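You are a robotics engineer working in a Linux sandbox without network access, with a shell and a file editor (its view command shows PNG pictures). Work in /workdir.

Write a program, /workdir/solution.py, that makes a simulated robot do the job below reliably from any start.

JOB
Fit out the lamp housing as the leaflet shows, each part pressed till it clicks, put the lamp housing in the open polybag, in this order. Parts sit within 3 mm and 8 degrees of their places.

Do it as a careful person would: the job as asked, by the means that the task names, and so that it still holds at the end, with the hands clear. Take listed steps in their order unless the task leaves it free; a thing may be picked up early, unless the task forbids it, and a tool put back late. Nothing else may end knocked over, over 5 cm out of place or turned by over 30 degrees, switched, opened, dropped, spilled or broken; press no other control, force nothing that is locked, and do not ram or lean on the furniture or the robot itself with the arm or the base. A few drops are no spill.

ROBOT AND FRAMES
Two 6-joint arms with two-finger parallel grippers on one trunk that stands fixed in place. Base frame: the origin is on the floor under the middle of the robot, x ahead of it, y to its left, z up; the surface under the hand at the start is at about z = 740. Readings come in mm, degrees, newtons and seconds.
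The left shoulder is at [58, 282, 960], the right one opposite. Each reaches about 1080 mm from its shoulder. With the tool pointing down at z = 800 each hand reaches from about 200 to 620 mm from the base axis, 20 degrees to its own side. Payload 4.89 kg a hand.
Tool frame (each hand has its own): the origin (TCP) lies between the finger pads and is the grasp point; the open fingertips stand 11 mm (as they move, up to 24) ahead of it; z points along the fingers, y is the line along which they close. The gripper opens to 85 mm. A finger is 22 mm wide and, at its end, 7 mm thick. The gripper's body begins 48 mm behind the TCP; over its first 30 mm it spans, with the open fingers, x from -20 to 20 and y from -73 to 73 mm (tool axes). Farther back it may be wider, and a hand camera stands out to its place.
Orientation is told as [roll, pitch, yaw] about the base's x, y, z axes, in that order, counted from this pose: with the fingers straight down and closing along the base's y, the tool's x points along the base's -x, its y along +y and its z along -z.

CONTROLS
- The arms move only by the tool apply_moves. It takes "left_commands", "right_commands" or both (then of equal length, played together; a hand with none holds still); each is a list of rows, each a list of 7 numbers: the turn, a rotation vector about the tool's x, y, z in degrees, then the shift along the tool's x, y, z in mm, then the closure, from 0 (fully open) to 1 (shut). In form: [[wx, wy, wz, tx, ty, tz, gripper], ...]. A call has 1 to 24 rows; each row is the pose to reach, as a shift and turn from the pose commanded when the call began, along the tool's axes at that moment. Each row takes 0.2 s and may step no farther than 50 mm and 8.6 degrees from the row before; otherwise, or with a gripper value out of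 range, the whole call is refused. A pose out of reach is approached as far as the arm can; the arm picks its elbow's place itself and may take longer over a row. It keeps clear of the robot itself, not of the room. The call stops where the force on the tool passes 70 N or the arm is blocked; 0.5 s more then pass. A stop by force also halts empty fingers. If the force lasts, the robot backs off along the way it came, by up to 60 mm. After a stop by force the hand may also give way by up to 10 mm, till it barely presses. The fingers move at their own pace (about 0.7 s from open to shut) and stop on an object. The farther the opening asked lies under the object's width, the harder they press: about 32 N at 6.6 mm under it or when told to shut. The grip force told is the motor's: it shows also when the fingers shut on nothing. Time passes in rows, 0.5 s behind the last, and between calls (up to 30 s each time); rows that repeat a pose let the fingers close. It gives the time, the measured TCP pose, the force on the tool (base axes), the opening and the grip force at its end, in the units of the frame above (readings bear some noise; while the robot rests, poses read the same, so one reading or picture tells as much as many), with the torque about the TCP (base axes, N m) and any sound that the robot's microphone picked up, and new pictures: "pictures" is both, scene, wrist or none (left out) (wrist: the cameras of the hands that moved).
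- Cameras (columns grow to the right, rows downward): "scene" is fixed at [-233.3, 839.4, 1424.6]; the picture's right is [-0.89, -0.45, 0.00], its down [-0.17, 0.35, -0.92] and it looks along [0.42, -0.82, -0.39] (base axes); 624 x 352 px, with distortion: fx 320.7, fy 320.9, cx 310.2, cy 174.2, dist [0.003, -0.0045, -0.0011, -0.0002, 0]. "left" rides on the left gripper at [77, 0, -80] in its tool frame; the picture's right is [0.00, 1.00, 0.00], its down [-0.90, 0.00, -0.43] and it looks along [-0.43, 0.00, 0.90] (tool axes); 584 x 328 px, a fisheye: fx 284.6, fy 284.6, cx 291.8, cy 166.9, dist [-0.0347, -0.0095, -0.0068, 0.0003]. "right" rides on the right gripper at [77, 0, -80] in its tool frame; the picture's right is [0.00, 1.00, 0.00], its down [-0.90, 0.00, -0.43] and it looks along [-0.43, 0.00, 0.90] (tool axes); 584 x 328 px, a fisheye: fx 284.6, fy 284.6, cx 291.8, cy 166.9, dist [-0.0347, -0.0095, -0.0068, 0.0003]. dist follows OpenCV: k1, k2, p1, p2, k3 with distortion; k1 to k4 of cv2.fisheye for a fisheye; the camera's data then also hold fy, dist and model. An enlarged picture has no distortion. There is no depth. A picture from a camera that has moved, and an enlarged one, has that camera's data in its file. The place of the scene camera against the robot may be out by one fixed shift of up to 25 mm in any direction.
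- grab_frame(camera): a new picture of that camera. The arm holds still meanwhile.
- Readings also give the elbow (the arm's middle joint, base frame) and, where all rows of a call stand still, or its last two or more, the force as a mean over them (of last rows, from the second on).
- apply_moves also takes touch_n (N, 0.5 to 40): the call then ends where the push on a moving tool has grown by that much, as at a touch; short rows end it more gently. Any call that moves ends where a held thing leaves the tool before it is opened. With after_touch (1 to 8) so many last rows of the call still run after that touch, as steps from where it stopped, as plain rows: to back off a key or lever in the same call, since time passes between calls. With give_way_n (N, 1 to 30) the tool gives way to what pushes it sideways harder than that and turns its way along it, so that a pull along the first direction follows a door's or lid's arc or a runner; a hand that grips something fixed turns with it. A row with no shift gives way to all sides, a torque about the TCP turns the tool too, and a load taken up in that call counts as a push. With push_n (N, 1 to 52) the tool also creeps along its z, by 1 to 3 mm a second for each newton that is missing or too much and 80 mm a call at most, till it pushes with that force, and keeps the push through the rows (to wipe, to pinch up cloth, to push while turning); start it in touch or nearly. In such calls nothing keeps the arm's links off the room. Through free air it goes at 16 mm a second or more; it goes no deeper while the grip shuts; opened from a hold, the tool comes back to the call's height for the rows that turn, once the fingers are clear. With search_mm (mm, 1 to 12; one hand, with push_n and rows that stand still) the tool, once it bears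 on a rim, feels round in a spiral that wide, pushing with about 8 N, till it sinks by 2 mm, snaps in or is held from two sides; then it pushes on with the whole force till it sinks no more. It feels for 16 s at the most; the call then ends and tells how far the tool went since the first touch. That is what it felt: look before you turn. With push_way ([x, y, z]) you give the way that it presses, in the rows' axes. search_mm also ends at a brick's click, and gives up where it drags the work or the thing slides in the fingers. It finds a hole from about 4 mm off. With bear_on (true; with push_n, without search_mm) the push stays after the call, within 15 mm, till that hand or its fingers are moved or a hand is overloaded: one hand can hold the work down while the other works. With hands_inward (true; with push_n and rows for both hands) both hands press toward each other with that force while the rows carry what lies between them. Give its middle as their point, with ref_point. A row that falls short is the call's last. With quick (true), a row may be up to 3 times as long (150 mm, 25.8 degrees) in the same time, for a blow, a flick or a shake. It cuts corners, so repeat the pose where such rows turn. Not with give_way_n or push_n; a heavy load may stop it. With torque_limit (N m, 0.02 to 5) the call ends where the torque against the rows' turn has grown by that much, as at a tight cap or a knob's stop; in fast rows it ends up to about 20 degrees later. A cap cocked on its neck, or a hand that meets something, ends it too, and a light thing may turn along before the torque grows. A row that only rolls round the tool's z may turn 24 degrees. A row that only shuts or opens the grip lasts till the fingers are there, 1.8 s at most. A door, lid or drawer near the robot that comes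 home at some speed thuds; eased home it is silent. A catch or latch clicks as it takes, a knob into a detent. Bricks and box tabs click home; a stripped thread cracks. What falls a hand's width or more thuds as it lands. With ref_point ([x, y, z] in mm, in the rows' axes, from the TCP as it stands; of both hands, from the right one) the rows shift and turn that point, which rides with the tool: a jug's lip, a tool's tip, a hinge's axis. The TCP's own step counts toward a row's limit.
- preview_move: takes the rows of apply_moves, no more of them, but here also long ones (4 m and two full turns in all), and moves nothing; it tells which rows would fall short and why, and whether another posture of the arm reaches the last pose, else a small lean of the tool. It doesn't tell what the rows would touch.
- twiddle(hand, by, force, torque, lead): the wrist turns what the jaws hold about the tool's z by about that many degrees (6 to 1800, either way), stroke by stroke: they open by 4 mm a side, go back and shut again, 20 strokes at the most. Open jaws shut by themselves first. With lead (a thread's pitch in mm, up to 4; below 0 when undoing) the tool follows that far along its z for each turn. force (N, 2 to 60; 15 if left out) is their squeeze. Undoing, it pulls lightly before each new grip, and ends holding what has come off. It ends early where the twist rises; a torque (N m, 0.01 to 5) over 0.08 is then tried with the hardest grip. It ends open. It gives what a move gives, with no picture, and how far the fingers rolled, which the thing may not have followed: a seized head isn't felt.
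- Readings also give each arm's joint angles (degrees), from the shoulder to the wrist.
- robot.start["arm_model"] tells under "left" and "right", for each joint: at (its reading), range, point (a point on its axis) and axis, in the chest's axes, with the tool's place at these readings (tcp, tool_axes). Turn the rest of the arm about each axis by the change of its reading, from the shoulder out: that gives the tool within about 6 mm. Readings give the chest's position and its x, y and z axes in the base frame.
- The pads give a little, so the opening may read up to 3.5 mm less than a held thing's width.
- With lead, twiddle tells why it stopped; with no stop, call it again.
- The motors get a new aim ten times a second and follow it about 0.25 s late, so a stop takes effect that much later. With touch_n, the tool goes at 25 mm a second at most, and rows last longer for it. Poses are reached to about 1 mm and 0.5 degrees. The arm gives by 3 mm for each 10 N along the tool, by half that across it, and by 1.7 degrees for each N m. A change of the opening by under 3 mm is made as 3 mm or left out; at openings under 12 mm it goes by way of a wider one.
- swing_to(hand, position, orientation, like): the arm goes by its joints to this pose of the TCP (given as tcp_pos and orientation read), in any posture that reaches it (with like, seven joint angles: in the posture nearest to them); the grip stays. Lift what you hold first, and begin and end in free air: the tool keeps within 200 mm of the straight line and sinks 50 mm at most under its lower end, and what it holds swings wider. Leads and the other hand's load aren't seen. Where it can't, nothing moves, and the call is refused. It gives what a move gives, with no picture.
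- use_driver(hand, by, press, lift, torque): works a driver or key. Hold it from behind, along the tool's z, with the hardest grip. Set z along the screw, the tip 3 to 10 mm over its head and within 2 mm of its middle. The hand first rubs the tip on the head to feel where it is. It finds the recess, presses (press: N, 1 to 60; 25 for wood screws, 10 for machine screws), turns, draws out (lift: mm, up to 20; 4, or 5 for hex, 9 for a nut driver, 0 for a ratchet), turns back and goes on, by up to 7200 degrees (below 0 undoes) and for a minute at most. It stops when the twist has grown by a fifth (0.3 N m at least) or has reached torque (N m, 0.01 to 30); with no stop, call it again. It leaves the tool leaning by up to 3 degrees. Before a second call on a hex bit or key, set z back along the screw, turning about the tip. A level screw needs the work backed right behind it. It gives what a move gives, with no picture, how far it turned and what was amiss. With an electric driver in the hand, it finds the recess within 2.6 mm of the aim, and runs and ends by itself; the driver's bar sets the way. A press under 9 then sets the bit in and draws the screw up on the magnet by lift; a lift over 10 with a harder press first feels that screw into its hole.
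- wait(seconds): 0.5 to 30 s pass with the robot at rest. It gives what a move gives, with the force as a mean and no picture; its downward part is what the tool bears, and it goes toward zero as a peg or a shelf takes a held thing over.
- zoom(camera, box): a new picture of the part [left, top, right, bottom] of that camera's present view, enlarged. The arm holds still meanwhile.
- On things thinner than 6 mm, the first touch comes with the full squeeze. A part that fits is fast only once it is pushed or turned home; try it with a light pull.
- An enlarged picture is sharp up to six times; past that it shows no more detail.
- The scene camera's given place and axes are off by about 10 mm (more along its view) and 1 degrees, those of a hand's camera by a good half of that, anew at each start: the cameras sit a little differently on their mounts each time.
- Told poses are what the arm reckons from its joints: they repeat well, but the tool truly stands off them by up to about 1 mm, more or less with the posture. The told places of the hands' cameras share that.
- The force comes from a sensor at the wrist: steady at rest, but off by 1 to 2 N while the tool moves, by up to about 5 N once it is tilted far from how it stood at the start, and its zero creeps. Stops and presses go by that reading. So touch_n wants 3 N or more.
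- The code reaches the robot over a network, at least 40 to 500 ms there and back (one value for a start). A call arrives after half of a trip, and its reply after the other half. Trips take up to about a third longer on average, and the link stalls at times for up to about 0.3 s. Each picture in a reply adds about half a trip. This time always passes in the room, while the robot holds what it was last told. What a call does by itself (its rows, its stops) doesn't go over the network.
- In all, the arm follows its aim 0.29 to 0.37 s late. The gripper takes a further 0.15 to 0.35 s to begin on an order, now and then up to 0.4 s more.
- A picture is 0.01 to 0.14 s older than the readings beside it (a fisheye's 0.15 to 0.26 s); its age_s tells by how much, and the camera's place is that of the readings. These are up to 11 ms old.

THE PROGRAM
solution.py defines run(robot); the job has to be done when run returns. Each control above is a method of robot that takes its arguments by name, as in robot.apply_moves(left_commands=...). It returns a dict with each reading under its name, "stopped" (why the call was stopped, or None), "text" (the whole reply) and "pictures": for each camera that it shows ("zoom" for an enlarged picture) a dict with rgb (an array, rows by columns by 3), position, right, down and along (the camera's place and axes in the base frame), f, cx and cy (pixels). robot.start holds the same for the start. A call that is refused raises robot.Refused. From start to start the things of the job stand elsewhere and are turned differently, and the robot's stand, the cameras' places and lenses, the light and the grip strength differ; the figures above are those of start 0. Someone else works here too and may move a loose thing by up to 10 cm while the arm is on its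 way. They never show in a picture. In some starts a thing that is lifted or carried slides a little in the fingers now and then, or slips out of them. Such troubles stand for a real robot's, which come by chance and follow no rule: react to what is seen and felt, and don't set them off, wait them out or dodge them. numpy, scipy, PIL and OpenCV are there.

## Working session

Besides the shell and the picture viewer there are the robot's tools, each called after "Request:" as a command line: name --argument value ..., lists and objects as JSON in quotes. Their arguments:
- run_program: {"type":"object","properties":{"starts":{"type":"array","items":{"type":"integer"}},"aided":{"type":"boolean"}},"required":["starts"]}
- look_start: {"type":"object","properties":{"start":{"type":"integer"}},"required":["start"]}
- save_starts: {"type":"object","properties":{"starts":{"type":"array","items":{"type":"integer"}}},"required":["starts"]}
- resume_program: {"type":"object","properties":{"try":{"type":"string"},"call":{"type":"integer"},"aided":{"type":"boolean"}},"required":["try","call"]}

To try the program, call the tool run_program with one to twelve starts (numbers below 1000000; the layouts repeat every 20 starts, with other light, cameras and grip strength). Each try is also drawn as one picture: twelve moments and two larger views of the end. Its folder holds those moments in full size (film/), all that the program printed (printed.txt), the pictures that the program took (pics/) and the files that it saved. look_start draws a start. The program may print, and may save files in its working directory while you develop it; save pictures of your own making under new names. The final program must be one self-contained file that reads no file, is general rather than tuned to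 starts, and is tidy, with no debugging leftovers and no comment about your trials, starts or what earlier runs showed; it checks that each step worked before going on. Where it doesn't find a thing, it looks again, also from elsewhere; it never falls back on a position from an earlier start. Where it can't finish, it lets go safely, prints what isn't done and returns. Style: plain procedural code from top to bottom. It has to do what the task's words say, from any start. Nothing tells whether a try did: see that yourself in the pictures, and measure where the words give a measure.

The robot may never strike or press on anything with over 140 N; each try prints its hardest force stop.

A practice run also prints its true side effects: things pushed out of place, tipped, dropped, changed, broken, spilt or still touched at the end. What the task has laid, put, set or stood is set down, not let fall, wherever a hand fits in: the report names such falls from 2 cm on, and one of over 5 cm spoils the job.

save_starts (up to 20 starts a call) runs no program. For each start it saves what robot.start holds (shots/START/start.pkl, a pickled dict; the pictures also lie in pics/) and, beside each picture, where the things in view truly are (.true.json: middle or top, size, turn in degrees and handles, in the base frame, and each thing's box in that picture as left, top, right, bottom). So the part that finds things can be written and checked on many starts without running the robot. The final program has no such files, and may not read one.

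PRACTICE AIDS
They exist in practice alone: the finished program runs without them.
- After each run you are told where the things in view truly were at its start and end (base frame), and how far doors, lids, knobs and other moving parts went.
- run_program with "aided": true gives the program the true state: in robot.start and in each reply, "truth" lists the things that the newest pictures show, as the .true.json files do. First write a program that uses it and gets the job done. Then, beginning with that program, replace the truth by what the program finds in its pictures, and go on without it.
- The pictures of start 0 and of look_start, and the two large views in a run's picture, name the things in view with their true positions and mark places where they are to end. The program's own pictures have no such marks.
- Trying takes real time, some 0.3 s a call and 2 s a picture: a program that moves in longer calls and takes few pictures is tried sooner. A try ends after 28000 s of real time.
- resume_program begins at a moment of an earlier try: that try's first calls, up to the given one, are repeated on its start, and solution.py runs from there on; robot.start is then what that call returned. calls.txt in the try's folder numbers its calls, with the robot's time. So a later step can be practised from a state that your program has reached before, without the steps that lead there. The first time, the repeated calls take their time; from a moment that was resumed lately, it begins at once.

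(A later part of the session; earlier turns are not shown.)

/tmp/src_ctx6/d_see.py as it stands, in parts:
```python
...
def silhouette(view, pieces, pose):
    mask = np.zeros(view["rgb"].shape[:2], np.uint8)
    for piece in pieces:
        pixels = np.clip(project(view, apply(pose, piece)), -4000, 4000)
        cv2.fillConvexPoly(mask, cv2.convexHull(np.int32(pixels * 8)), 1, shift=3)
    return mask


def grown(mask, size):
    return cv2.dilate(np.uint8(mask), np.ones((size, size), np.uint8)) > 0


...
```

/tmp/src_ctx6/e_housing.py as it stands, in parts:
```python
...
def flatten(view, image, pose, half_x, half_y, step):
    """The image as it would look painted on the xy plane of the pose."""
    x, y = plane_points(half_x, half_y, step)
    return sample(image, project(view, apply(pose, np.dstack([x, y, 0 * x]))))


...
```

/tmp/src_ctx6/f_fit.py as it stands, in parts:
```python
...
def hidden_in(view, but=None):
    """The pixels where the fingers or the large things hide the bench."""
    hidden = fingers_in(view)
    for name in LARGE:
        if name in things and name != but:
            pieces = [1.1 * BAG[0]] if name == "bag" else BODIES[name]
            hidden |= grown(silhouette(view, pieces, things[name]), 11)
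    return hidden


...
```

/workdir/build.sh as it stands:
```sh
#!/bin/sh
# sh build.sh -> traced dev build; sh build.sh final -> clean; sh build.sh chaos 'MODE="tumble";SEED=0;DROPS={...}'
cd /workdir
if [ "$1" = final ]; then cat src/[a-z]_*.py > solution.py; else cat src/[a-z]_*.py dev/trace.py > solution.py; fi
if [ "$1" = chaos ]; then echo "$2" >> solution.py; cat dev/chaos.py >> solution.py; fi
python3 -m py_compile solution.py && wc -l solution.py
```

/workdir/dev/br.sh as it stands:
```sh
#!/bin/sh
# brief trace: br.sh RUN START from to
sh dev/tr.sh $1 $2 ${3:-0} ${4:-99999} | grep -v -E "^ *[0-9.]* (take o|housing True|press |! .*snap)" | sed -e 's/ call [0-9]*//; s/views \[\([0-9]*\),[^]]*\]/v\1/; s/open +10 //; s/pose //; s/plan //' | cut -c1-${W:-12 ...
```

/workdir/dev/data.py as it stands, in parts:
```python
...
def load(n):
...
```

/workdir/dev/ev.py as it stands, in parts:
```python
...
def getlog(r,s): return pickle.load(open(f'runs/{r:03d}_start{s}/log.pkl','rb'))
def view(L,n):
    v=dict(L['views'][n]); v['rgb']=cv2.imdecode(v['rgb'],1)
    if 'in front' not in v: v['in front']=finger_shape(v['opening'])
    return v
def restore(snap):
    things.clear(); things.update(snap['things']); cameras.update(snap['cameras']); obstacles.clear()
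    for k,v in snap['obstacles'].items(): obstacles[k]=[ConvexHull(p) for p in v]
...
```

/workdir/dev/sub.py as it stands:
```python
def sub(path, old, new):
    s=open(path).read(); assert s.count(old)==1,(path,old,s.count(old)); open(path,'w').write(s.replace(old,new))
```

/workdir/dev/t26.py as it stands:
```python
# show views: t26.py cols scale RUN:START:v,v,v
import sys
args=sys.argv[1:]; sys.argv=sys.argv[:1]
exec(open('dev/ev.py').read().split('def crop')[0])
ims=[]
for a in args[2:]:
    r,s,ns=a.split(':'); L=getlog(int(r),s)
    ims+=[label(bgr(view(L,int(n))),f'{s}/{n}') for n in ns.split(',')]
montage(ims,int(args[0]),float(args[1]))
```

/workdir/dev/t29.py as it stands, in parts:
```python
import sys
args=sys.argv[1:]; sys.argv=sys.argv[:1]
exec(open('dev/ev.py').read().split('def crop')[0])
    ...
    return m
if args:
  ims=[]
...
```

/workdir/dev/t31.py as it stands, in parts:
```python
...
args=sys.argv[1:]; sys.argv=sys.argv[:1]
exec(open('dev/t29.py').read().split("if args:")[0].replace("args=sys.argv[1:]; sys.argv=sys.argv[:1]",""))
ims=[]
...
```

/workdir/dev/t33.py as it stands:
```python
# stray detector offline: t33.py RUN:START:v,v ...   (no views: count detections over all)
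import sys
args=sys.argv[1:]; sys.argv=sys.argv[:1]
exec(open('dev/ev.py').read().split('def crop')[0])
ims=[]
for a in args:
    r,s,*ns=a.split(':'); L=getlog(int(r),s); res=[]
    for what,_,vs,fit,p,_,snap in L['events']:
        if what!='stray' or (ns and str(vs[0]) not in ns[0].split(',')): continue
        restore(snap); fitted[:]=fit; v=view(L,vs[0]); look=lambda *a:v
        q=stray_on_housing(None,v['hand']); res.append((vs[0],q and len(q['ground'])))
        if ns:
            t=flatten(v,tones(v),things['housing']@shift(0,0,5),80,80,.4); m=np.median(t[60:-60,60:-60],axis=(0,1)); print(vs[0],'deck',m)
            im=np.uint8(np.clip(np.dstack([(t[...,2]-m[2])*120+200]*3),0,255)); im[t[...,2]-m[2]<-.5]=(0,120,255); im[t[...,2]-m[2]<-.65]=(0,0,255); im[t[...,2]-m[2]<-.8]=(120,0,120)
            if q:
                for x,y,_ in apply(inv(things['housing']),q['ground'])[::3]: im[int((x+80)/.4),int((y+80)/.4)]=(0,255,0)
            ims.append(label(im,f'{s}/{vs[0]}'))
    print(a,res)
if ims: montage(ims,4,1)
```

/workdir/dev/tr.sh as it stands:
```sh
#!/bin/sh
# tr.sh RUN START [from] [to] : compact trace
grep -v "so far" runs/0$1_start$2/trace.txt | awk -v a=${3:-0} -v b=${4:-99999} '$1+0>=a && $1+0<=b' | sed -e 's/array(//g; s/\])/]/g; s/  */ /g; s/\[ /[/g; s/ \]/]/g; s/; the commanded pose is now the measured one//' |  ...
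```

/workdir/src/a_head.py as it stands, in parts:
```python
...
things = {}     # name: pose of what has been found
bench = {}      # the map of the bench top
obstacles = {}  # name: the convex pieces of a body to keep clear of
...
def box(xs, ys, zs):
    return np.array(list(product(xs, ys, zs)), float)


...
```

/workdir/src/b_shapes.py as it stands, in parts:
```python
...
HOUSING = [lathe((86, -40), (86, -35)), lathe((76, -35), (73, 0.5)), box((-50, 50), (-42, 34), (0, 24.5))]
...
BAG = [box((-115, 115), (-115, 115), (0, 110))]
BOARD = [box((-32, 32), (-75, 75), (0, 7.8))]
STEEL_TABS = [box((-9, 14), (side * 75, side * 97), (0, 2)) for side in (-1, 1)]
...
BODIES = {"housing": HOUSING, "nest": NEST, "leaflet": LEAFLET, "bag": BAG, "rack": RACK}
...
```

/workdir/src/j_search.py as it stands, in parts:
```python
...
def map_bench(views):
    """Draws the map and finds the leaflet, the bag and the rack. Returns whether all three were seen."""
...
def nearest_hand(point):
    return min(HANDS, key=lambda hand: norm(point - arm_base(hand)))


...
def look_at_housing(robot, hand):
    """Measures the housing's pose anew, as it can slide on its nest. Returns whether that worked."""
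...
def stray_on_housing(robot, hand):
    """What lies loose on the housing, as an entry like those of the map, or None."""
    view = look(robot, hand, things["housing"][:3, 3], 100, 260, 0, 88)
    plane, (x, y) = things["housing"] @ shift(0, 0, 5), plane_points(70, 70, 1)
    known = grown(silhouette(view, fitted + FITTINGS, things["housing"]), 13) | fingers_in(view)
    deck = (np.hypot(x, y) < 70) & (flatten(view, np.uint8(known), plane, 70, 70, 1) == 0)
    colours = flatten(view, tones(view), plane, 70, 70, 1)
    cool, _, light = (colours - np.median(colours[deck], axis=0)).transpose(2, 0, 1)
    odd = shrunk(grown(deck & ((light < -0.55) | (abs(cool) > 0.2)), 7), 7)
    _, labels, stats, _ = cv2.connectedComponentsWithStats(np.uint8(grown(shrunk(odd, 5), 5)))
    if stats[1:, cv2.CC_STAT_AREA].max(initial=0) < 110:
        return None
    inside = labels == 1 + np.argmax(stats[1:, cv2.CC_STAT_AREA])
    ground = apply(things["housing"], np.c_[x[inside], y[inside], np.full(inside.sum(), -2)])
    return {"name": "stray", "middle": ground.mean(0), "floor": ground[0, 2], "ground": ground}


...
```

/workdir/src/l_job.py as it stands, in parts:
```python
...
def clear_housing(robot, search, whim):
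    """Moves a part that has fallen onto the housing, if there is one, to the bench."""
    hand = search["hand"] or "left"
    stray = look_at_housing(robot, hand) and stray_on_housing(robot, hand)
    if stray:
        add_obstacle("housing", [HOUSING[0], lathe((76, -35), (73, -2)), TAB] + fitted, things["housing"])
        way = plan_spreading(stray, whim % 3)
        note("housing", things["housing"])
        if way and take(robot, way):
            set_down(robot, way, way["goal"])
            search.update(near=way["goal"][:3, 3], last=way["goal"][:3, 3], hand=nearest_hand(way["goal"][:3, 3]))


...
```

View /workdir/v/m.png

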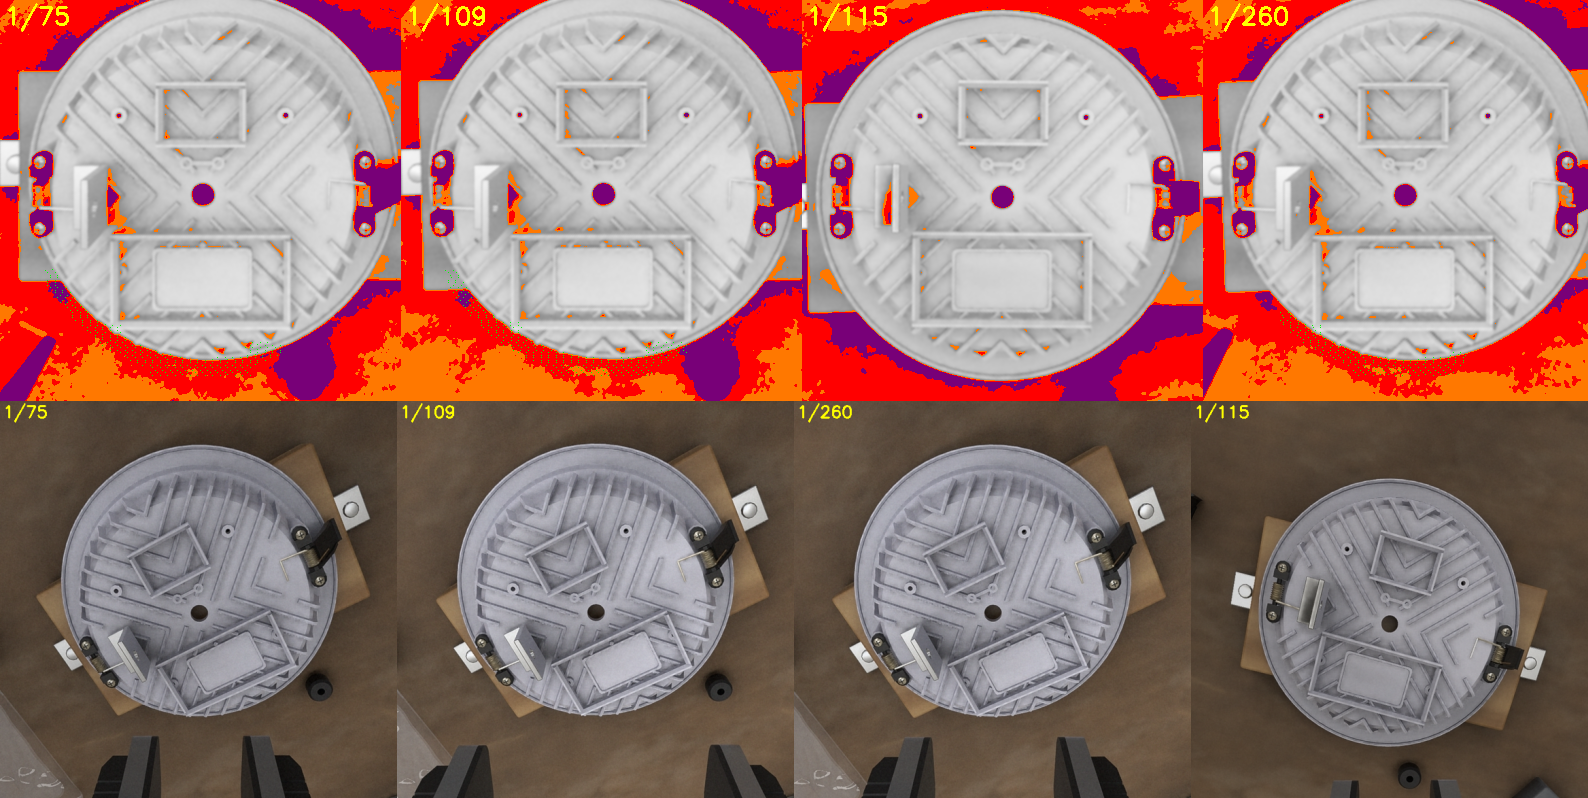

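```bash
cd /workdir; cat > /tmp/e3.py <<'EOF'
import sys,re; sys.path.insert(0,'dev')
from sub import sub
sub('src/j_search.py','''    deck = (np.hypot(x, y) < 70) & (flatten(view, np.uint8(known), plane, 70, 70, 1) == 0)
''','''    known |= grown(silhouette(view, HOUSING[:1], things["housing"]) == 0, 13)
    deck = flatten(view, np.uint8(known), plane, 70, 70, 1) == 0
''')
sub('src/l_job.py','''    hand = search["hand"] or "left"
''','''    hand = nearest_hand(things["housing"][:3, 3])
''')
EOF
python3 /tmp/e3.py; python3 dev/t33.py 37:1 37:3 37:6 37:8 | sed 's/([0-9]*, None), //g' | cut -c1-300; python3 - <<'EOF'
import glob,json,numpy as np
R=[]
for f in glob.glob('/workdir/shots/*/pics/*.true.json'):
    d=json.load(open(f))
    d=d if isinstance(d,list) else [v for v in d.values() if isinstance(v,list)][0]
    for t in d:
        k=[k for k in t if 'middle' in k]
        if t['name'] in('lamp housing','open polybag') or not k: continue
        p=np.array(t[k[0]][:2]); R.append((round(min(np.linalg.norm(p-(60,420)),np.linalg.norm(p-(60,-420)))),t['name'],*p.round()))
print(sorted(set(R))[-6:])
EOF
sh build.sh chaos 'MODE="deck";SEED=0;DROPS=dict(clip=1,grommet=1,block=1,cover=1,driver=1)'
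```

```text
37:1 [(46, 465), (303, None)]
37:3 [(367, None)]
37:6 [(284, None)]
37:8 [(29, 407), (32, 390), (45, 404), (48, 399), (68, 384), (75, 438), (81, 458), (93, 445), (97, 460), (104, 452), (111, 441), (115, 450), (130, 425), (137, 415), (144, 436), (154, 451), (161, 407), (168, 403), (174, 389), (181, 437), (188, 435), (198, 447), (210, 448), (214, 412), (223, 425), (23
[]
1716 solution.py
```

```bash
cd /workdir; head -c 700 shots/0/pics/000_left.true.json; echo; python3 - <<'EOF'
import glob,re,numpy as np
R=set()
for f in glob.glob('/workdir/runs/0[23]*_start*/trace.txt'):
    for l in open(f):
        if ' survey True' in l:
            for k,x,y in re.findall(r"\('(\w+)', \[([-\d.]+), ([-\d.]+)\]\)",l):
                p=np.array([x,y],float); R.add((round(min(np.linalg.norm(p-(60,420)),np.linalg.norm(p-(60,-420)))),k,*p.tolist(),f[14:-10]))
print(*sorted(R)[-14:],sep='\n')
EOF
```

```text
{"time_s": 0.0, "things": [{"name": "spring clip", "centre": [637.0, 334.0, 747.0], "size": [26.0, 14.0, 31.0], "yaw": -128.0, "tilt": 135, "foot_top_z": [726.0, 767.0], "box": [308, 161, 328, 177]}, {"name": "spring clip", "centre": [560.0, 12.0, 747.0], "size": [26.0, 14.0, 31.0], "yaw": -160.0, "tilt": 90, "foot_top_z": [740.0, 754.0], "box": [142, 128, 162, 138]}, {"name": "cable grommet", "centre": [842.0, 173.0, 749.0], "size": [18.0, 18.0, 18.0], "yaw": -3.0, "tilt": 0, "foot_top_z": [740.0, 759.0], "box": [239, 248, 247, 257]}, {"name": "terminal block", "centre": [537.0, 101.0, 748.0], "size": [30.0, 20.0, 16.0], "yaw": 16.0, "tilt": 0, "foot_top_z": [740.0, 756.0], "box": [183, 109
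(893, 'cover', 875.0, 54.0, '025_start1')
(894, 'cover', 875.0, 53.0, '034_start61')
(894, 'cover', 875.0, 53.0, '035_start81')
(894, 'cover', 875.0, 53.0, '037_start1')
(895, 'cover', 875.0, 51.0, '035_start61')
(923, 'driver', 926.0, -102.0, '025_start5')
(925, 'driver', 941.0, 138.0, '034_start61')
(926, 'driver', 942.0, 138.0, '035_start81')
(926, 'driver', 942.0, 138.0, '037_start1')
(926, 'driver', 942.0, 139.0, '025_start1')
(927, 'driver', 942.0, 136.0, '035_start61')
(927, 'driver', 943.0, 138.0, '021_start41')
(1009, 'grommet', 1052.0, 603.0, '024_start50')
(1012, 'grommet', 1055.0, 603.0, '021_start50')
```

Request:
run_program --starts '[1,3,8,13]' --aided true

```text
start 1: the program ran to its end; ended at 2004 s after 839 calls; force stops 0; side effects: none; picture: runs/038_start1/film.png
truly, at the start (base frame, mm): spring clip middle [902.0, 322.0, 747.0], turned 16.0 degrees; spring clip middle [632.0, 4.0, 747.0], turned -157.0 degrees; terminal block middle [833.0, 240.0, 748.0], turned 48.0 degrees; terminal cover middle [871.0, 53.0, 751.0], turned -121.0 degrees; lamp driver middle [939.0, 137.0, 751.0], turned 124.0 degrees; lamp housing middle [762.0, -100.0, 802.0], turned -90.0 degrees; open polybag middle [762.0, -390.0, 779.0]
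truly, at the end (base frame, mm): spring clip middle [762.0, -26.0, 794.0], turned 90.0 degrees; spring clip middle [780.0, -249.0, 744.0], turned 61.0 degrees; cable grommet middle [648.0, -20.0, 749.0], turned -140.0 degrees; terminal block middle [719.0, 280.0, 748.0], turned 0.0 degrees; terminal cover middle [868.0, 30.0, 751.0], turned 0.0 degrees; lamp driver middle [772.0, 178.0, 751.0], turned 0.0 degrees; lamp housing middle [762.0, -103.0, 802.0], turned -90.0 degrees; open polybag middle [762.0, -391.0, 779.0]
Not done: fitting the clip, fitting the grommet, fitting the block, fitting the cover, fitting the driver, bagging the housing

start 3: the program ran to its end; ended at 2138 s after 1137 calls; force stops 0; side effects: bag cover on the floor; picture: runs/038_start3/film.png
truly, at the start (base frame, mm): spring clip middle [596.0, 356.0, 755.0], turned -171.0 degrees; spring clip middle [746.0, 266.0, 747.0], turned 132.0 degrees; cable grommet middle [574.0, 410.0, 749.0], turned -34.0 degrees; terminal block middle [545.0, 188.0, 748.0], turned 8.0 degrees; terminal cover middle [750.0, 200.0, 751.0], turned 38.0 degrees; lamp driver middle [681.0, 441.0, 751.0], turned 153.0 degrees; lamp housing middle [712.0, 50.0, 802.0], turned -90.0 degrees; open polybag middle [712.0, -240.0, 779.0]
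truly, at the end (base frame, mm): spring clip middle [709.0, -27.0, 794.0], turned -95.0 degrees; spring clip middle [725.0, 126.0, 794.0], turned 83.0 degrees; cable grommet middle [717.0, 49.0, 813.0], turned -138.0 degrees; terminal block middle [683.0, 53.0, 818.0], turned 84.0 degrees; terminal cover middle [931.0, -707.0, 11.0], turned -141.0 degrees; lamp driver middle [695.0, 281.0, 751.0], turned 180.0 degrees; lamp housing middle [717.0, 49.0, 802.0], turned -96.0 degrees; open polybag middle [712.0, -240.0, 779.0]
Not done: fitting the cover, fitting the driver, bagging the housing

start 8: the program ran to its end; ended at 3415 s after 1651 calls; force stops 0; side effects: none; picture: runs/038_start8/film.png
truly, at the start (base frame, mm): spring clip middle [498.0, 319.0, 747.0], turned 147.0 degrees; spring clip middle [669.0, 187.0, 747.0], turned 70.0 degrees; cable grommet middle [582.0, 258.0, 749.0], turned 36.0 degrees; terminal block middle [713.0, 238.0, 748.0], turned -12.0 degrees; terminal cover middle [831.0, 290.0, 751.0], turned 52.0 degrees; lamp driver middle [487.0, 36.0, 751.0], turned 77.0 degrees; lamp housing middle [612.0, -50.0, 802.0], turned -90.0 degrees; open polybag middle [612.0, -340.0, 779.0]
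truly, at the end (base frame, mm): spring clip middle [614.0, -129.0, 794.0], turned -90.0 degrees; spring clip middle [613.0, 25.0, 794.0], turned 90.0 degrees; cable grommet middle [614.0, -52.0, 813.0], turned -32.0 degrees; terminal block middle [580.0, -52.0, 818.0], turned 91.0 degrees; terminal cover middle [580.0, -52.0, 821.0], turned 90.0 degrees; lamp driver middle [618.0, 2.0, 824.0], turned -83.0 degrees; lamp housing middle [614.0, -52.0, 802.0], turned -90.0 degrees; open polybag middle [612.0, -340.0, 779.0]
Not done: fitting the driver, bagging the housing

start 13: the program ran to its end; ended at 2656 s after 1258 calls; force stops 0; side effects: none; picture: runs/038_start13/film.png
truly, at the start (base frame, mm): spring clip middle [612.0, 384.0, 747.0], turned -113.0 degrees; spring clip middle [642.0, 210.0, 747.0], turned -16.0 degrees; cable grommet middle [433.0, 214.0, 749.0], turned -65.0 degrees; terminal block middle [499.0, 13.0, 748.0], turned -40.0 degrees; terminal cover middle [629.0, 318.0, 751.0], turned 102.0 degrees; lamp driver middle [724.0, 199.0, 751.0], turned -161.0 degrees; lamp housing middle [612.0, 50.0, 802.0], turned -90.0 degrees; open polybag middle [612.0, -240.0, 779.0]
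truly, at the end (base frame, mm): spring clip middle [613.0, 128.0, 794.0], turned 89.0 degrees; spring clip middle [611.0, -26.0, 794.0], turned -91.0 degrees; cable grommet middle [625.0, -115.0, 749.0], turned -64.0 degrees; terminal block middle [622.0, 231.0, 748.0], turned 0.0 degrees; terminal cover middle [721.0, 181.0, 751.0], turned -180.0 degrees; lamp driver middle [700.0, 281.0, 751.0], turned 0.0 degrees; lamp housing middle [612.0, 51.0, 802.0], turned -91.0 degrees; open polybag middle [612.0, -240.0, 779.0]
Not done: fitting the grommet, fitting the block, fitting the cover, fitting the driver, bagging the housing
```

```bash
cd /workdir; f(){ W=110 sh dev/br.sh 38 $1 $2 | grep -v -E "out of reach|NO VIEWPOINT|deck clear|^ \[|roll .* to" | awk -v k="$3" '$0~"CHAOS drop "k{c=1} c' | head -$4; }; echo == 3; f 3 0 "" 40; echo == 8; f 8 0 "" 46
```

```text
== 3
 194.6 CHAOS drop clip [755.3 88.4 870.5]
 194.6 SEAT FAILED
 202.7 STRAY [49. -9.] 633 view 29
 202.7 SPREAD [762. 40.] view 29 left width 21 cost -0.83 at [761. 41.] to [722. 280.]
 246.5 clip left 0.91 ([721.4, 280.8, 744.1], [-0., 0., 100.], -2) v31
 246.5 left cost 0.5 close y tilt 23 SEAT 0
 329.0 clip left 0.76 ([594.7, 355.8, 754.9], [-0., 100., 0.], -122) v42
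 376.2 clip left 0.90 ([700.3, 277.5, 744.1], [-0., -0., 100.], -120) v47
 376.2 left cost 0.0 close y tilt 23 SEAT 1
 458.3 grommet left 0.96 ([574.7, 410.3, 749.3], [0., -0., 100.], -92) v54
 458.3 left cost 0.0 close x tilt 0 SEAT 0
 486.8 CHAOS drop grommet [723.2 73.3 869.5]
 486.8 SEAT FAILED
 508.5 STRAY [5. 24.] 287 view 59
 508.5 SPREAD [724. 73.] view 59 left width 19 cost -0.81 at [724. 76.] to [697. 280.]
 551.4 grommet left 0.94 ([696.6, 280.6, 749.3], [0., -0., 100.], -81) v61
 551.4 left cost 0.0 close x tilt 0 SEAT 0
 615.2 block left 0.95 ([544.8, 187.7, 748.], [0., -0., 100.], -172) v67
 615.2 left cost 0.0 close x tilt 0 SEAT 0
 642.2 CHAOS drop block [678.2 86.3 866.4]
 642.2 SEAT FAILED
 650.5 STRAY [-44. 37.] 632 view 73
 650.5 SPREAD [676. 91.] view 73 left width 25 cost -0.85 at [675. 91.] to [697. 255.]
 695.7 block left 0.95 ([700.2, 255.7, 748.], [-0., 0., 100.], 0) v75
 695.7 left cost 0.1 close x tilt 0 SEAT 0
 757.1 cover left 0.98 ([750.7, 199.7, 751.], [-0., 0., 100.], 37) v81
 757.1 left cost 0.0 close x tilt 0 SEAT 0
 783.0 ! left [662.4 66.5 866.9] F [0.0, -0.2, 0.5] o 85.2 ['heard: thud']
 785.0 CHAOS drop cover [662.4 66.5 866.9]
 785.0 SEAT FAILED
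 869.8 cover left 0.22 ([682.4, 440.8, 751.], [-0., -0., -100.], -27) v104
 874.1 SPREAD [683. 442.] view 107 left width 38 cost -0.73 at [700. 433.] to [722. 255.]
 928.9 cover left 0.26 ([722.7, 256.8, 751.], [-0., -0., -100.], 0) v114
 983.9 SPREAD [723. 257.] view 133 left width 37 cost -0.80 at [735. 258.] to [697. 380.]
1036.3 cover left 0.18 ([698.9, 381.9, 751.], [0., -0., -100.], 180) v140
1059.8 cover left 0.27 ([699.4, 382. , 751.], [-0., 0., -100.], 0) v147
1072.9 SPREAD [697. 382.] view 154 left width 37 cost -0.80 at [677. 383.] to [722. 255.]
1125.4 cover left 0.27 ([723. , 255.6, 751.], [-0., -0., -100.], -1) v161
1180.4 SPREAD [723. 256.] view 180 left width 37 cost -0.80 at [707. 257.] to [697. 380.]
1234.8 cover left 0.17 ([697.8, 380.6, 751.], [-0., 0., -100.], -1) v187
== 8
 211.0 CHAOS drop clip [620.6 -20. 870.5]
 211.0 SEAT FAILED
 226.1 STRAY [-28. -8.] 531 view 30
 226.1 SPREAD [584. -59.] view 30 right width 16 cost -1.12 at [583. -59.] to [697. 104.]
 277.9 clip left 0.89 ([700.9, 105.1, 744.1], [0., 0., 100.], -180) v32
 277.9 left cost 0.1 close y tilt 24 SEAT 0
 347.3 clip left 0.92 ([497.2, 320.6, 746.9], [0., 100., -0.], -164) v38
 402.9 clip left 0.88 ([699.3, 106.3, 744.1], [-0., 0., 100.], -11) v43
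 402.9 left cost 0.0 close y tilt 23 SEAT 1
 474.6 grommet left 0.93 ([582.1, 258.3, 749.3], [-0., 0., 100.], 13) v49
 474.6 left cost 0.0 close x tilt 0 SEAT 0
 483.9 NOT THERE view 52
 483.9 TAKE FAILED o 28.3 grip N 0.1 missed [0. 0. 0.]
 511.9 grommet left 0.94 ([669.6, 284. , 749.3], [0., 0., 100.], 0) v56
 511.9 left cost 0.0 close x tilt 0 SEAT 0
 539.7 CHAOS drop grommet [580.5 -1.4 869.3]
 539.7 SEAT FAILED
 625.1 grommet left 0.93 ([813.1, 58.4, 749.], [100., 0., -0.], 4) v78
 674.6 grommet right 0.91 ([696.3, 102.1, 749.], [100., 0., 0.], 34) v83
 729.8 grommet left 0.94 ([621.1, 153.8, 749.3], [0., 0., 100.], -34) v88
 729.8 left cost 0.0 close x tilt 0 SEAT 0
 811.4 block left 0.94 ([713.1, 238.5, 748.], [-0., 0., 100.], -12) v95
 811.4 left cost 0.0 close x tilt 0 SEAT 0
 844.2 CHAOS drop block [592.5 -61.7 867.1]
 844.2 SEAT FAILED
 859.2 STRAY [-2. -27.] 356 view 101
 859.2 SPREAD [611. -79.] view 101 right width 33 cost -0.61 at [610. -76.] to [697. 104.]
 914.7 block left 0.95 ([694.5, 104.9, 750.], [0., 100., -0.], 90) v103
 962.2 block left 0.94 ([621.9, 154.2, 750.], [0., 100., -0.], 90) v108
1010.1 block left 0.95 ([697.1, 103.7, 748.], [0., -0., 100.], 91) v113
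1010.1 left cost 0.5 close x tilt 0 SEAT 0
1076.1 cover left 0.98 ([831.8, 290.8, 751.], [0., 0., 100.], 52) v119
1076.1 left cost 0.0 close x tilt 0 SEAT 0
1106.6 CHAOS drop cover [570.3 -30.9 867.6]
1106.6 SEAT FAILED
1142.0 cover right 0.97 ([453.3, -84.4, 756.], [0., 100., 0.], 80) v130
1200.5 cover left 0.97 ([696.5, 104.5, 756.], [0., 100., -0.], 140) v135
1254.8 cover left 0.97 ([622.7, 154.7, 751.], [0., -0., 100.], 111) v140
1254.8 left cost 0.1 close x tilt 0 SEAT 0
1335.2 driver left 0.98 ([485.9, 36.2, 751.], [0., 0., 100.], 75) v146
1335.2 left cost 0.0 close x tilt 0 SEAT 0
1367.9 CHAOS drop driver [619.4 -28.5 862.5]
1367.9 SEAT FAILED
1392.9 housing False [0. 0.] -0.0 v150
1424.6 housing False [-0. 0.] -0.0 v158
1478.5 housing False [-0. 0.] -0.0 v171
```

```bash
cd /workdir; cat > /tmp/e4.py <<'EOF'
import sys,re; sys.path.insert(0,'dev')
from sub import sub
sub('src/l_job.py','''    stray = look_at_housing(robot, hand) and stray_on_housing(robot, hand)
''','''    look_at_housing(robot, hand)
    stray = stray_on_housing(robot, hand)
''')
sub('src/f_fit.py','''            pieces = [1.1 * BAG[0]] if name == "bag" else BODIES[name]
''','''            pieces = FLARED_BAG if name == "bag" else BODIES[name]
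''')
sub('src/b_shapes.py','''BOARD = [''','''FLARED_BAG = [np.vstack([box((-half, half), (-half, half), (z,)) for half, z in ((110, 0), (127, 100), (127, 121))])]
BOARD = [''')
EOF
python3 /tmp/e4.py; cat > dev/t35.py <<'EOF'
# rebuild the survey map offline for many tries; list patches beyond the six parts
import sys,re
args=sys.argv[1:]; sys.argv=sys.argv[:1]
exec(open('dev/t29.py').read().split("if args:")[0].replace("args=sys.argv[1:]; sys.argv=sys.argv[:1]",""))
from multiprocessing import Pool
def one(d):
    r,s=map(int,re.findall(r'\d+',d)); L=getlog(r,s); e=[e for e in L['events'] if e[0]=='pose'][0]; restore(e[-1]); bench.clear()
    [obstacles.pop(k) for k in list(obstacles) if k.startswith('part')]
    ok=map_bench([view(L,i) for i in range(1,8)]); H=things['housing'][:2,3]
    ps=sorted(bench['parts'],key=lambda p:min(p['misfits'].values()))
    return f"{d[5:]} {ok} {len(ps)} "+' '.join(f"{min(p['misfits'],key=p['misfits'].get)[:3]}{min(p['misfits'].values()):.1f}@{(p['middle'][:2]-H).round().astype(int).tolist()}a{len(p['ground'])}" for p in ps[5:])
ds=[d for r in args for d in sorted(glob.glob(f'runs/{int(r):03d}_start*'))]
with Pool(4) as p: print(*p.map(one,ds),sep='\n')
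EOF
nproc; time python3 dev/t35.py 24 34 35
```

```text
2
024_start43 True 8 gro0.2@[-137, 361]a312 dri0.4@[1, -106]a537 cli0.5@[-116, 308]a154
024_start44 True 8 dri0.2@[-2, 109]a722 dri0.4@[1, -106]a572 cli0.4@[-94, 261]a93
024_start50 True 9 cli0.3@[-133, 310]a647 dri0.3@[2, -106]a559 gro0.3@[62, 320]a282 cli1.6@[-112, -242]a669
024_start51 True 8 cli0.2@[-149, 289]a601 gro0.3@[36, 222]a300 dri0.3@[0, -106]a587
024_start52 True 8 dri0.2@[0, 109]a707 gro0.3@[-6, 165]a281 dri0.4@[1, -106]a579
024_start53 True 8 cli0.2@[1, 333]a257 gro0.3@[-178, 164]a291 dri0.3@[2, -106]a568
024_start54 True 8 gro0.2@[234, 261]a326 cov0.3@[16, 184]a1660 dri0.3@[3, -107]a572
024_start55 True 8 cli0.3@[-130, 246]a194 gro0.3@[170, 119]a306 dri0.3@[1, -106]a602
024_start56 True 8 cli0.3@[-19, 363]a239 gro0.3@[-19, 157]a296 dri0.3@[1, -105]a571
024_start57 True 8 cli0.3@[-122, 216]a469 dri0.3@[2, -107]a580 gro0.3@[-158, -23]a280
024_start58 True 8 dri0.2@[0, 109]a705 dri0.3@[2, -106]a580 gro0.4@[-17, 335]a286
024_start59 True 8 gro0.2@[62, 125]a296 dri0.3@[2, 109]a657 dri0.4@[1, -106]a563
034_start57 True 6 gro0.3@[-157, -24]a281
034_start60 True 6 cli0.3@[-76, 334]a583
034_start61 True 6 dri0.3@[179, 237]a3127
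034_start62 True 6 gro0.3@[73, 337]a296
034_start63 True 6 cli0.4@[-115, 309]a152
034_start64 True 6 cli0.3@[-92, 260]a149
034_start65 True 6 cli0.3@[235, 292]a416
034_start66 True 6 cli0.3@[164, 125]a188
034_start67 True 6 cli0.3@[-36, 386]a225
034_start68 True 6 gro0.4@[-29, 307]a296
034_start69 True 6 dri0.4@[-67, 142]a2611
034_start70 True 6 gro0.3@[63, 321]a289
035_start61 True 6 dri0.4@[180, 236]a3194
035_start66 True 6 cli0.3@[163, 125]a182
035_start71 True 7 gro0.3@[34, 223]a301 dri1.4@[-114, -246]a767
035_start72 True 6 gro0.3@[-7, 166]a283
035_start73 True 6 cli0.3@[0, 332]a235
035_start74 True 6 cli0.3@[203, 157]a230
035_start75 True 6 gro0.3@[169, 121]a278
035_start76 True 6 gro0.3@[-22, 156]a293
035_start77 True 6 gro0.3@[-157, -24]a284
035_start78 True 6 gro0.4@[-16, 334]a289
035_start79 True 6 gro0.2@[61, 125]a304
035_start81 True 6 gro0.3@[108, 44]a264
real	2m9.805s
user	4m2.313s
sys	0m10.328s
```

```bash
cd /workdir; sh build.sh chaos 'MODE="deck";SEED=0;DROPS=dict(clip=1,grommet=1,block=1,cover=1,driver=1)'
```

```text
1718 solution.py
```

Request:
run_program --starts '[1,8,13]' --aided true

```text
start 1: the program ran to its end; ended at 3553 s after 1541 calls; force stops 0; side effects: none; picture: runs/039_start1/film.png
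truly, at the start (base frame, mm): spring clip middle [902.0, 322.0, 747.0], turned 16.0 degrees; spring clip middle [632.0, 4.0, 747.0], turned -157.0 degrees; terminal block middle [833.0, 240.0, 748.0], turned 48.0 degrees; terminal cover middle [871.0, 53.0, 751.0], turned -121.0 degrees; lamp driver middle [939.0, 137.0, 751.0], turned 124.0 degrees; lamp housing middle [762.0, -100.0, 802.0], turned -90.0 degrees; open polybag middle [762.0, -390.0, 779.0]
truly, at the end (base frame, mm): spring clip middle [704.0, 108.0, 764.0], turned -177.0 degrees; spring clip middle [858.0, 115.0, 764.0], turned 3.0 degrees; cable grommet middle [781.0, 111.0, 783.0], turned -25.0 degrees; terminal block middle [777.0, 146.0, 790.0], turned -158.0 degrees; terminal cover middle [871.0, 53.0, 751.0], turned -121.0 degrees; lamp driver middle [645.0, -195.0, 751.0], turned -179.0 degrees; lamp housing middle [781.0, 111.0, 772.0], turned 3.0 degrees; open polybag middle [762.0, -390.0, 779.0]
Not done: fitting the block, fitting the cover, fitting the driver, bagging the housing

start 8: the program ran to its end; ended at 3564 s after 1721 calls; force stops 0; side effects: none; picture: runs/039_start8/film.png
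truly, at the start (base frame, mm): spring clip middle [498.0, 319.0, 747.0], turned 147.0 degrees; spring clip middle [669.0, 187.0, 747.0], turned 70.0 degrees; cable grommet middle [582.0, 258.0, 749.0], turned 36.0 degrees; terminal block middle [713.0, 238.0, 748.0], turned -12.0 degrees; terminal cover middle [831.0, 290.0, 751.0], turned 52.0 degrees; lamp driver middle [487.0, 36.0, 751.0], turned 77.0 degrees; lamp housing middle [612.0, -50.0, 802.0], turned -90.0 degrees; open polybag middle [612.0, -340.0, 779.0]
truly, at the end (base frame, mm): spring clip middle [617.0, -127.0, 794.0], turned -89.0 degrees; spring clip middle [613.0, 27.0, 794.0], turned 92.0 degrees; cable grommet middle [615.0, -50.0, 813.0], turned -40.0 degrees; terminal block middle [581.0, -51.0, 818.0], turned 92.0 degrees; terminal cover middle [581.0, -51.0, 821.0], turned -89.0 degrees; lamp driver middle [611.0, 1.0, 823.0], turned -58.0 degrees; lamp housing middle [615.0, -50.0, 802.0], turned -89.0 degrees; open polybag middle [612.0, -340.0, 779.0]
Not done: fitting the driver, bagging the housing

start 13: the program ran to its end; ended at 3418 s after 1641 calls; force stops 0; side effects: none; picture: runs/039_start13/film.png
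truly, at the start (base frame, mm): spring clip middle [612.0, 384.0, 747.0], turned -113.0 degrees; spring clip middle [642.0, 210.0, 747.0], turned -16.0 degrees; cable grommet middle [433.0, 214.0, 749.0], turned -65.0 degrees; terminal block middle [499.0, 13.0, 748.0], turned -40.0 degrees; terminal cover middle [629.0, 318.0, 751.0], turned 102.0 degrees; lamp driver middle [724.0, 199.0, 751.0], turned -161.0 degrees; lamp housing middle [612.0, 50.0, 802.0], turned -90.0 degrees; open polybag middle [612.0, -240.0, 779.0]
truly, at the end (base frame, mm): spring clip middle [610.0, -24.0, 794.0], turned -90.0 degrees; spring clip middle [610.0, 130.0, 794.0], turned 91.0 degrees; cable grommet middle [610.0, 53.0, 813.0], turned -142.0 degrees; terminal block middle [576.0, 53.0, 818.0], turned -90.0 degrees; terminal cover middle [576.0, 53.0, 821.0], turned -90.0 degrees; lamp driver middle [641.0, 53.0, 824.0], turned -91.0 degrees; lamp housing middle [610.0, 53.0, 802.0], turned -90.0 degrees; open polybag middle [612.0, -240.0, 779.0]
Not done: fitting the driver, bagging the housing
```

```bash
cd /workdir; f(){ W=120 sh dev/br.sh 39 $1 | grep -v -E "out of reach|NO VIEWPOINT|^ \[|roll .* to" | awk -v k="$2" '$0~"CHAOS drop "k{c=1} c' | head -$3; }; echo == 1; f 1 block 24; echo == 8; f 8 driver 14; echo == 13; f 13 driver 14
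```

```text
== 1
 951.7 CHAOS drop block [770.3 -92.3 867.9]
 951.7 SEAT FAILED
 969.0 STRAY [40. 9.] 691 view 108
 969.0 SPREAD [802. -93.] view 108 right width 23 cost -0.94 at [803. -93.] to [772. 105.]
 985.5 ! right [802.3 -87.4 836.4] F [1.0, 1.3, 0.8] o 18.9 ['stopped in row 2 (right hand): the held thing left the too
 992.7 ! right [766.4 130.8 836.2] F [-0.6, 5.1, 2.6] o 18.0 ['stopped in row 18 (right hand): the held thing left the t
1026.2 housing False [0. 0.] -0.0 v110
1029.5 STRAY [47. -36.] 320 view 114
1029.5 SPREAD [809. -139.] view 114 right width 13 cost -0.96 at [808. -143.] to [647. -20.]
1050.8 TAKE FAILED o 22.8 grip N 0.1 missed [0. 0. 0.]
1104.5 housing False [0. 0.] -0.0 v124
1107.8 STRAY [47. -36.] 301 view 128
1107.8 SPREAD [809. -139.] view 128 right width 12 cost -0.99 at [808. -145.] to [647. -20.]
1128.6 TAKE FAILED o 21.9 grip N 0.0 missed [0. 0. 0.]
1179.1 SPREAD [943. 138.] view 138 left width 43 cost -0.59 at [929. 159.] to [722. 280.]
1237.8 housing False [0. 0.] -0.0 v141
1241.3 STRAY [47. -36.] 309 view 145
1241.3 SPREAD [809. -139.] view 145 right width 12 cost -0.99 at [807. -147.] to [647. -20.]
1261.9 TAKE FAILED o 21.9 grip N 0.0 missed [0. 0. 0.]
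1316.9 housing False [0. 0.] -0.0 v155
1320.2 STRAY [47. -37.] 316 view 159
1320.2 SPREAD [809. -140.] view 159 right width 12 cost -0.99 at [808. -148.] to [647. -20.]
1340.6 TAKE FAILED o 21.9 grip N 0.0 missed [0. 0. 0.]
1393.9 housing False [0. 0.] -0.0 v169
== 8
1376.0 CHAOS drop driver [621. -27.6 862.1]
1376.0 SEAT FAILED
1400.6 housing False [-0. 0.] 0.0 v140
1403.9 deck clear view 144
1409.0 deck clear view 147
1461.5 housing False [0. 0.] -0.0 v157
1464.9 deck clear view 161
1517.1 housing False [0. 0.] -0.0 v171
1520.4 deck clear view 175
1573.3 housing False [0. 0.] -0.0 v185
1576.6 deck clear view 189
1630.0 housing False [0. 0.] -0.0 v199
1633.4 deck clear view 203
1686.1 housing False [0. 0.] -0.0 v213
== 13
1494.2 CHAOS drop driver [633.9 62.1 862.9]
1494.2 SEAT FAILED
1505.8 deck clear view 150
1526.0 STRAY [17. 0.] 110 view 154
1526.0 SPREAD [627. 53.] view 154 left width 10 cost -1.00 at [630. 54.] to [698. 205.]
1536.8 TAKE FAILED o 20.3 grip N 0.1 missed [0. 0. 0.]
1586.1 deck clear view 166
1605.9 deck clear view 170
1655.1 STRAY [18. -1.] 135 view 182
1655.1 SPREAD [628. 52.] view 182 left width 15 cost -0.74 at [632. 50.] to [698. 205.]
1670.1 TAKE FAILED o 25.2 grip N 0.1 missed [0. 0. 0.]
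1686.2 STRAY [17. -0.] 125 view 186
1686.2 SPREAD [628. 52.] view 186 left width 14 cost -0.70 at [633. 51.] to [698. 205.]
1696.1 TAKE FAILED o 25.2 grip N 0.1 missed [0. 0. 0.]
```

```bash
cd /workdir; sh dev/tr.sh 39 1 965 1005 | cut -c1-330; python3 dev/t26.py 4 0.68 39:1:108,114 39:8:144 39:13:154
```

```text
 965.5 housing True [-0.5 -0.3] -0.2 views [106, 107]
 969.0 STRAY [40. 9.] 691 view 108
 969.0 SPREAD [802. -93.] view 108 right width 23 cost -0.94 at [803. -93.] to [772. 105.]
 985.5 ! right [802.3 -87.4 836.4] F [1.0, 1.3, 0.8] o 18.9 ['stopped in row 2 (right hand): the held thing left the tool']
 987.7 take o 18.4 grip N 29.8 missed [0.8 0. -0.2] call 408
 992.7 ! right [766.4 130.8 836.2] F [-0.6, 5.1, 2.6] o 18.0 ['stopped in row 18 (right hand): the held thing left the tool']
 [-4.5 26.1 69.1] 
```

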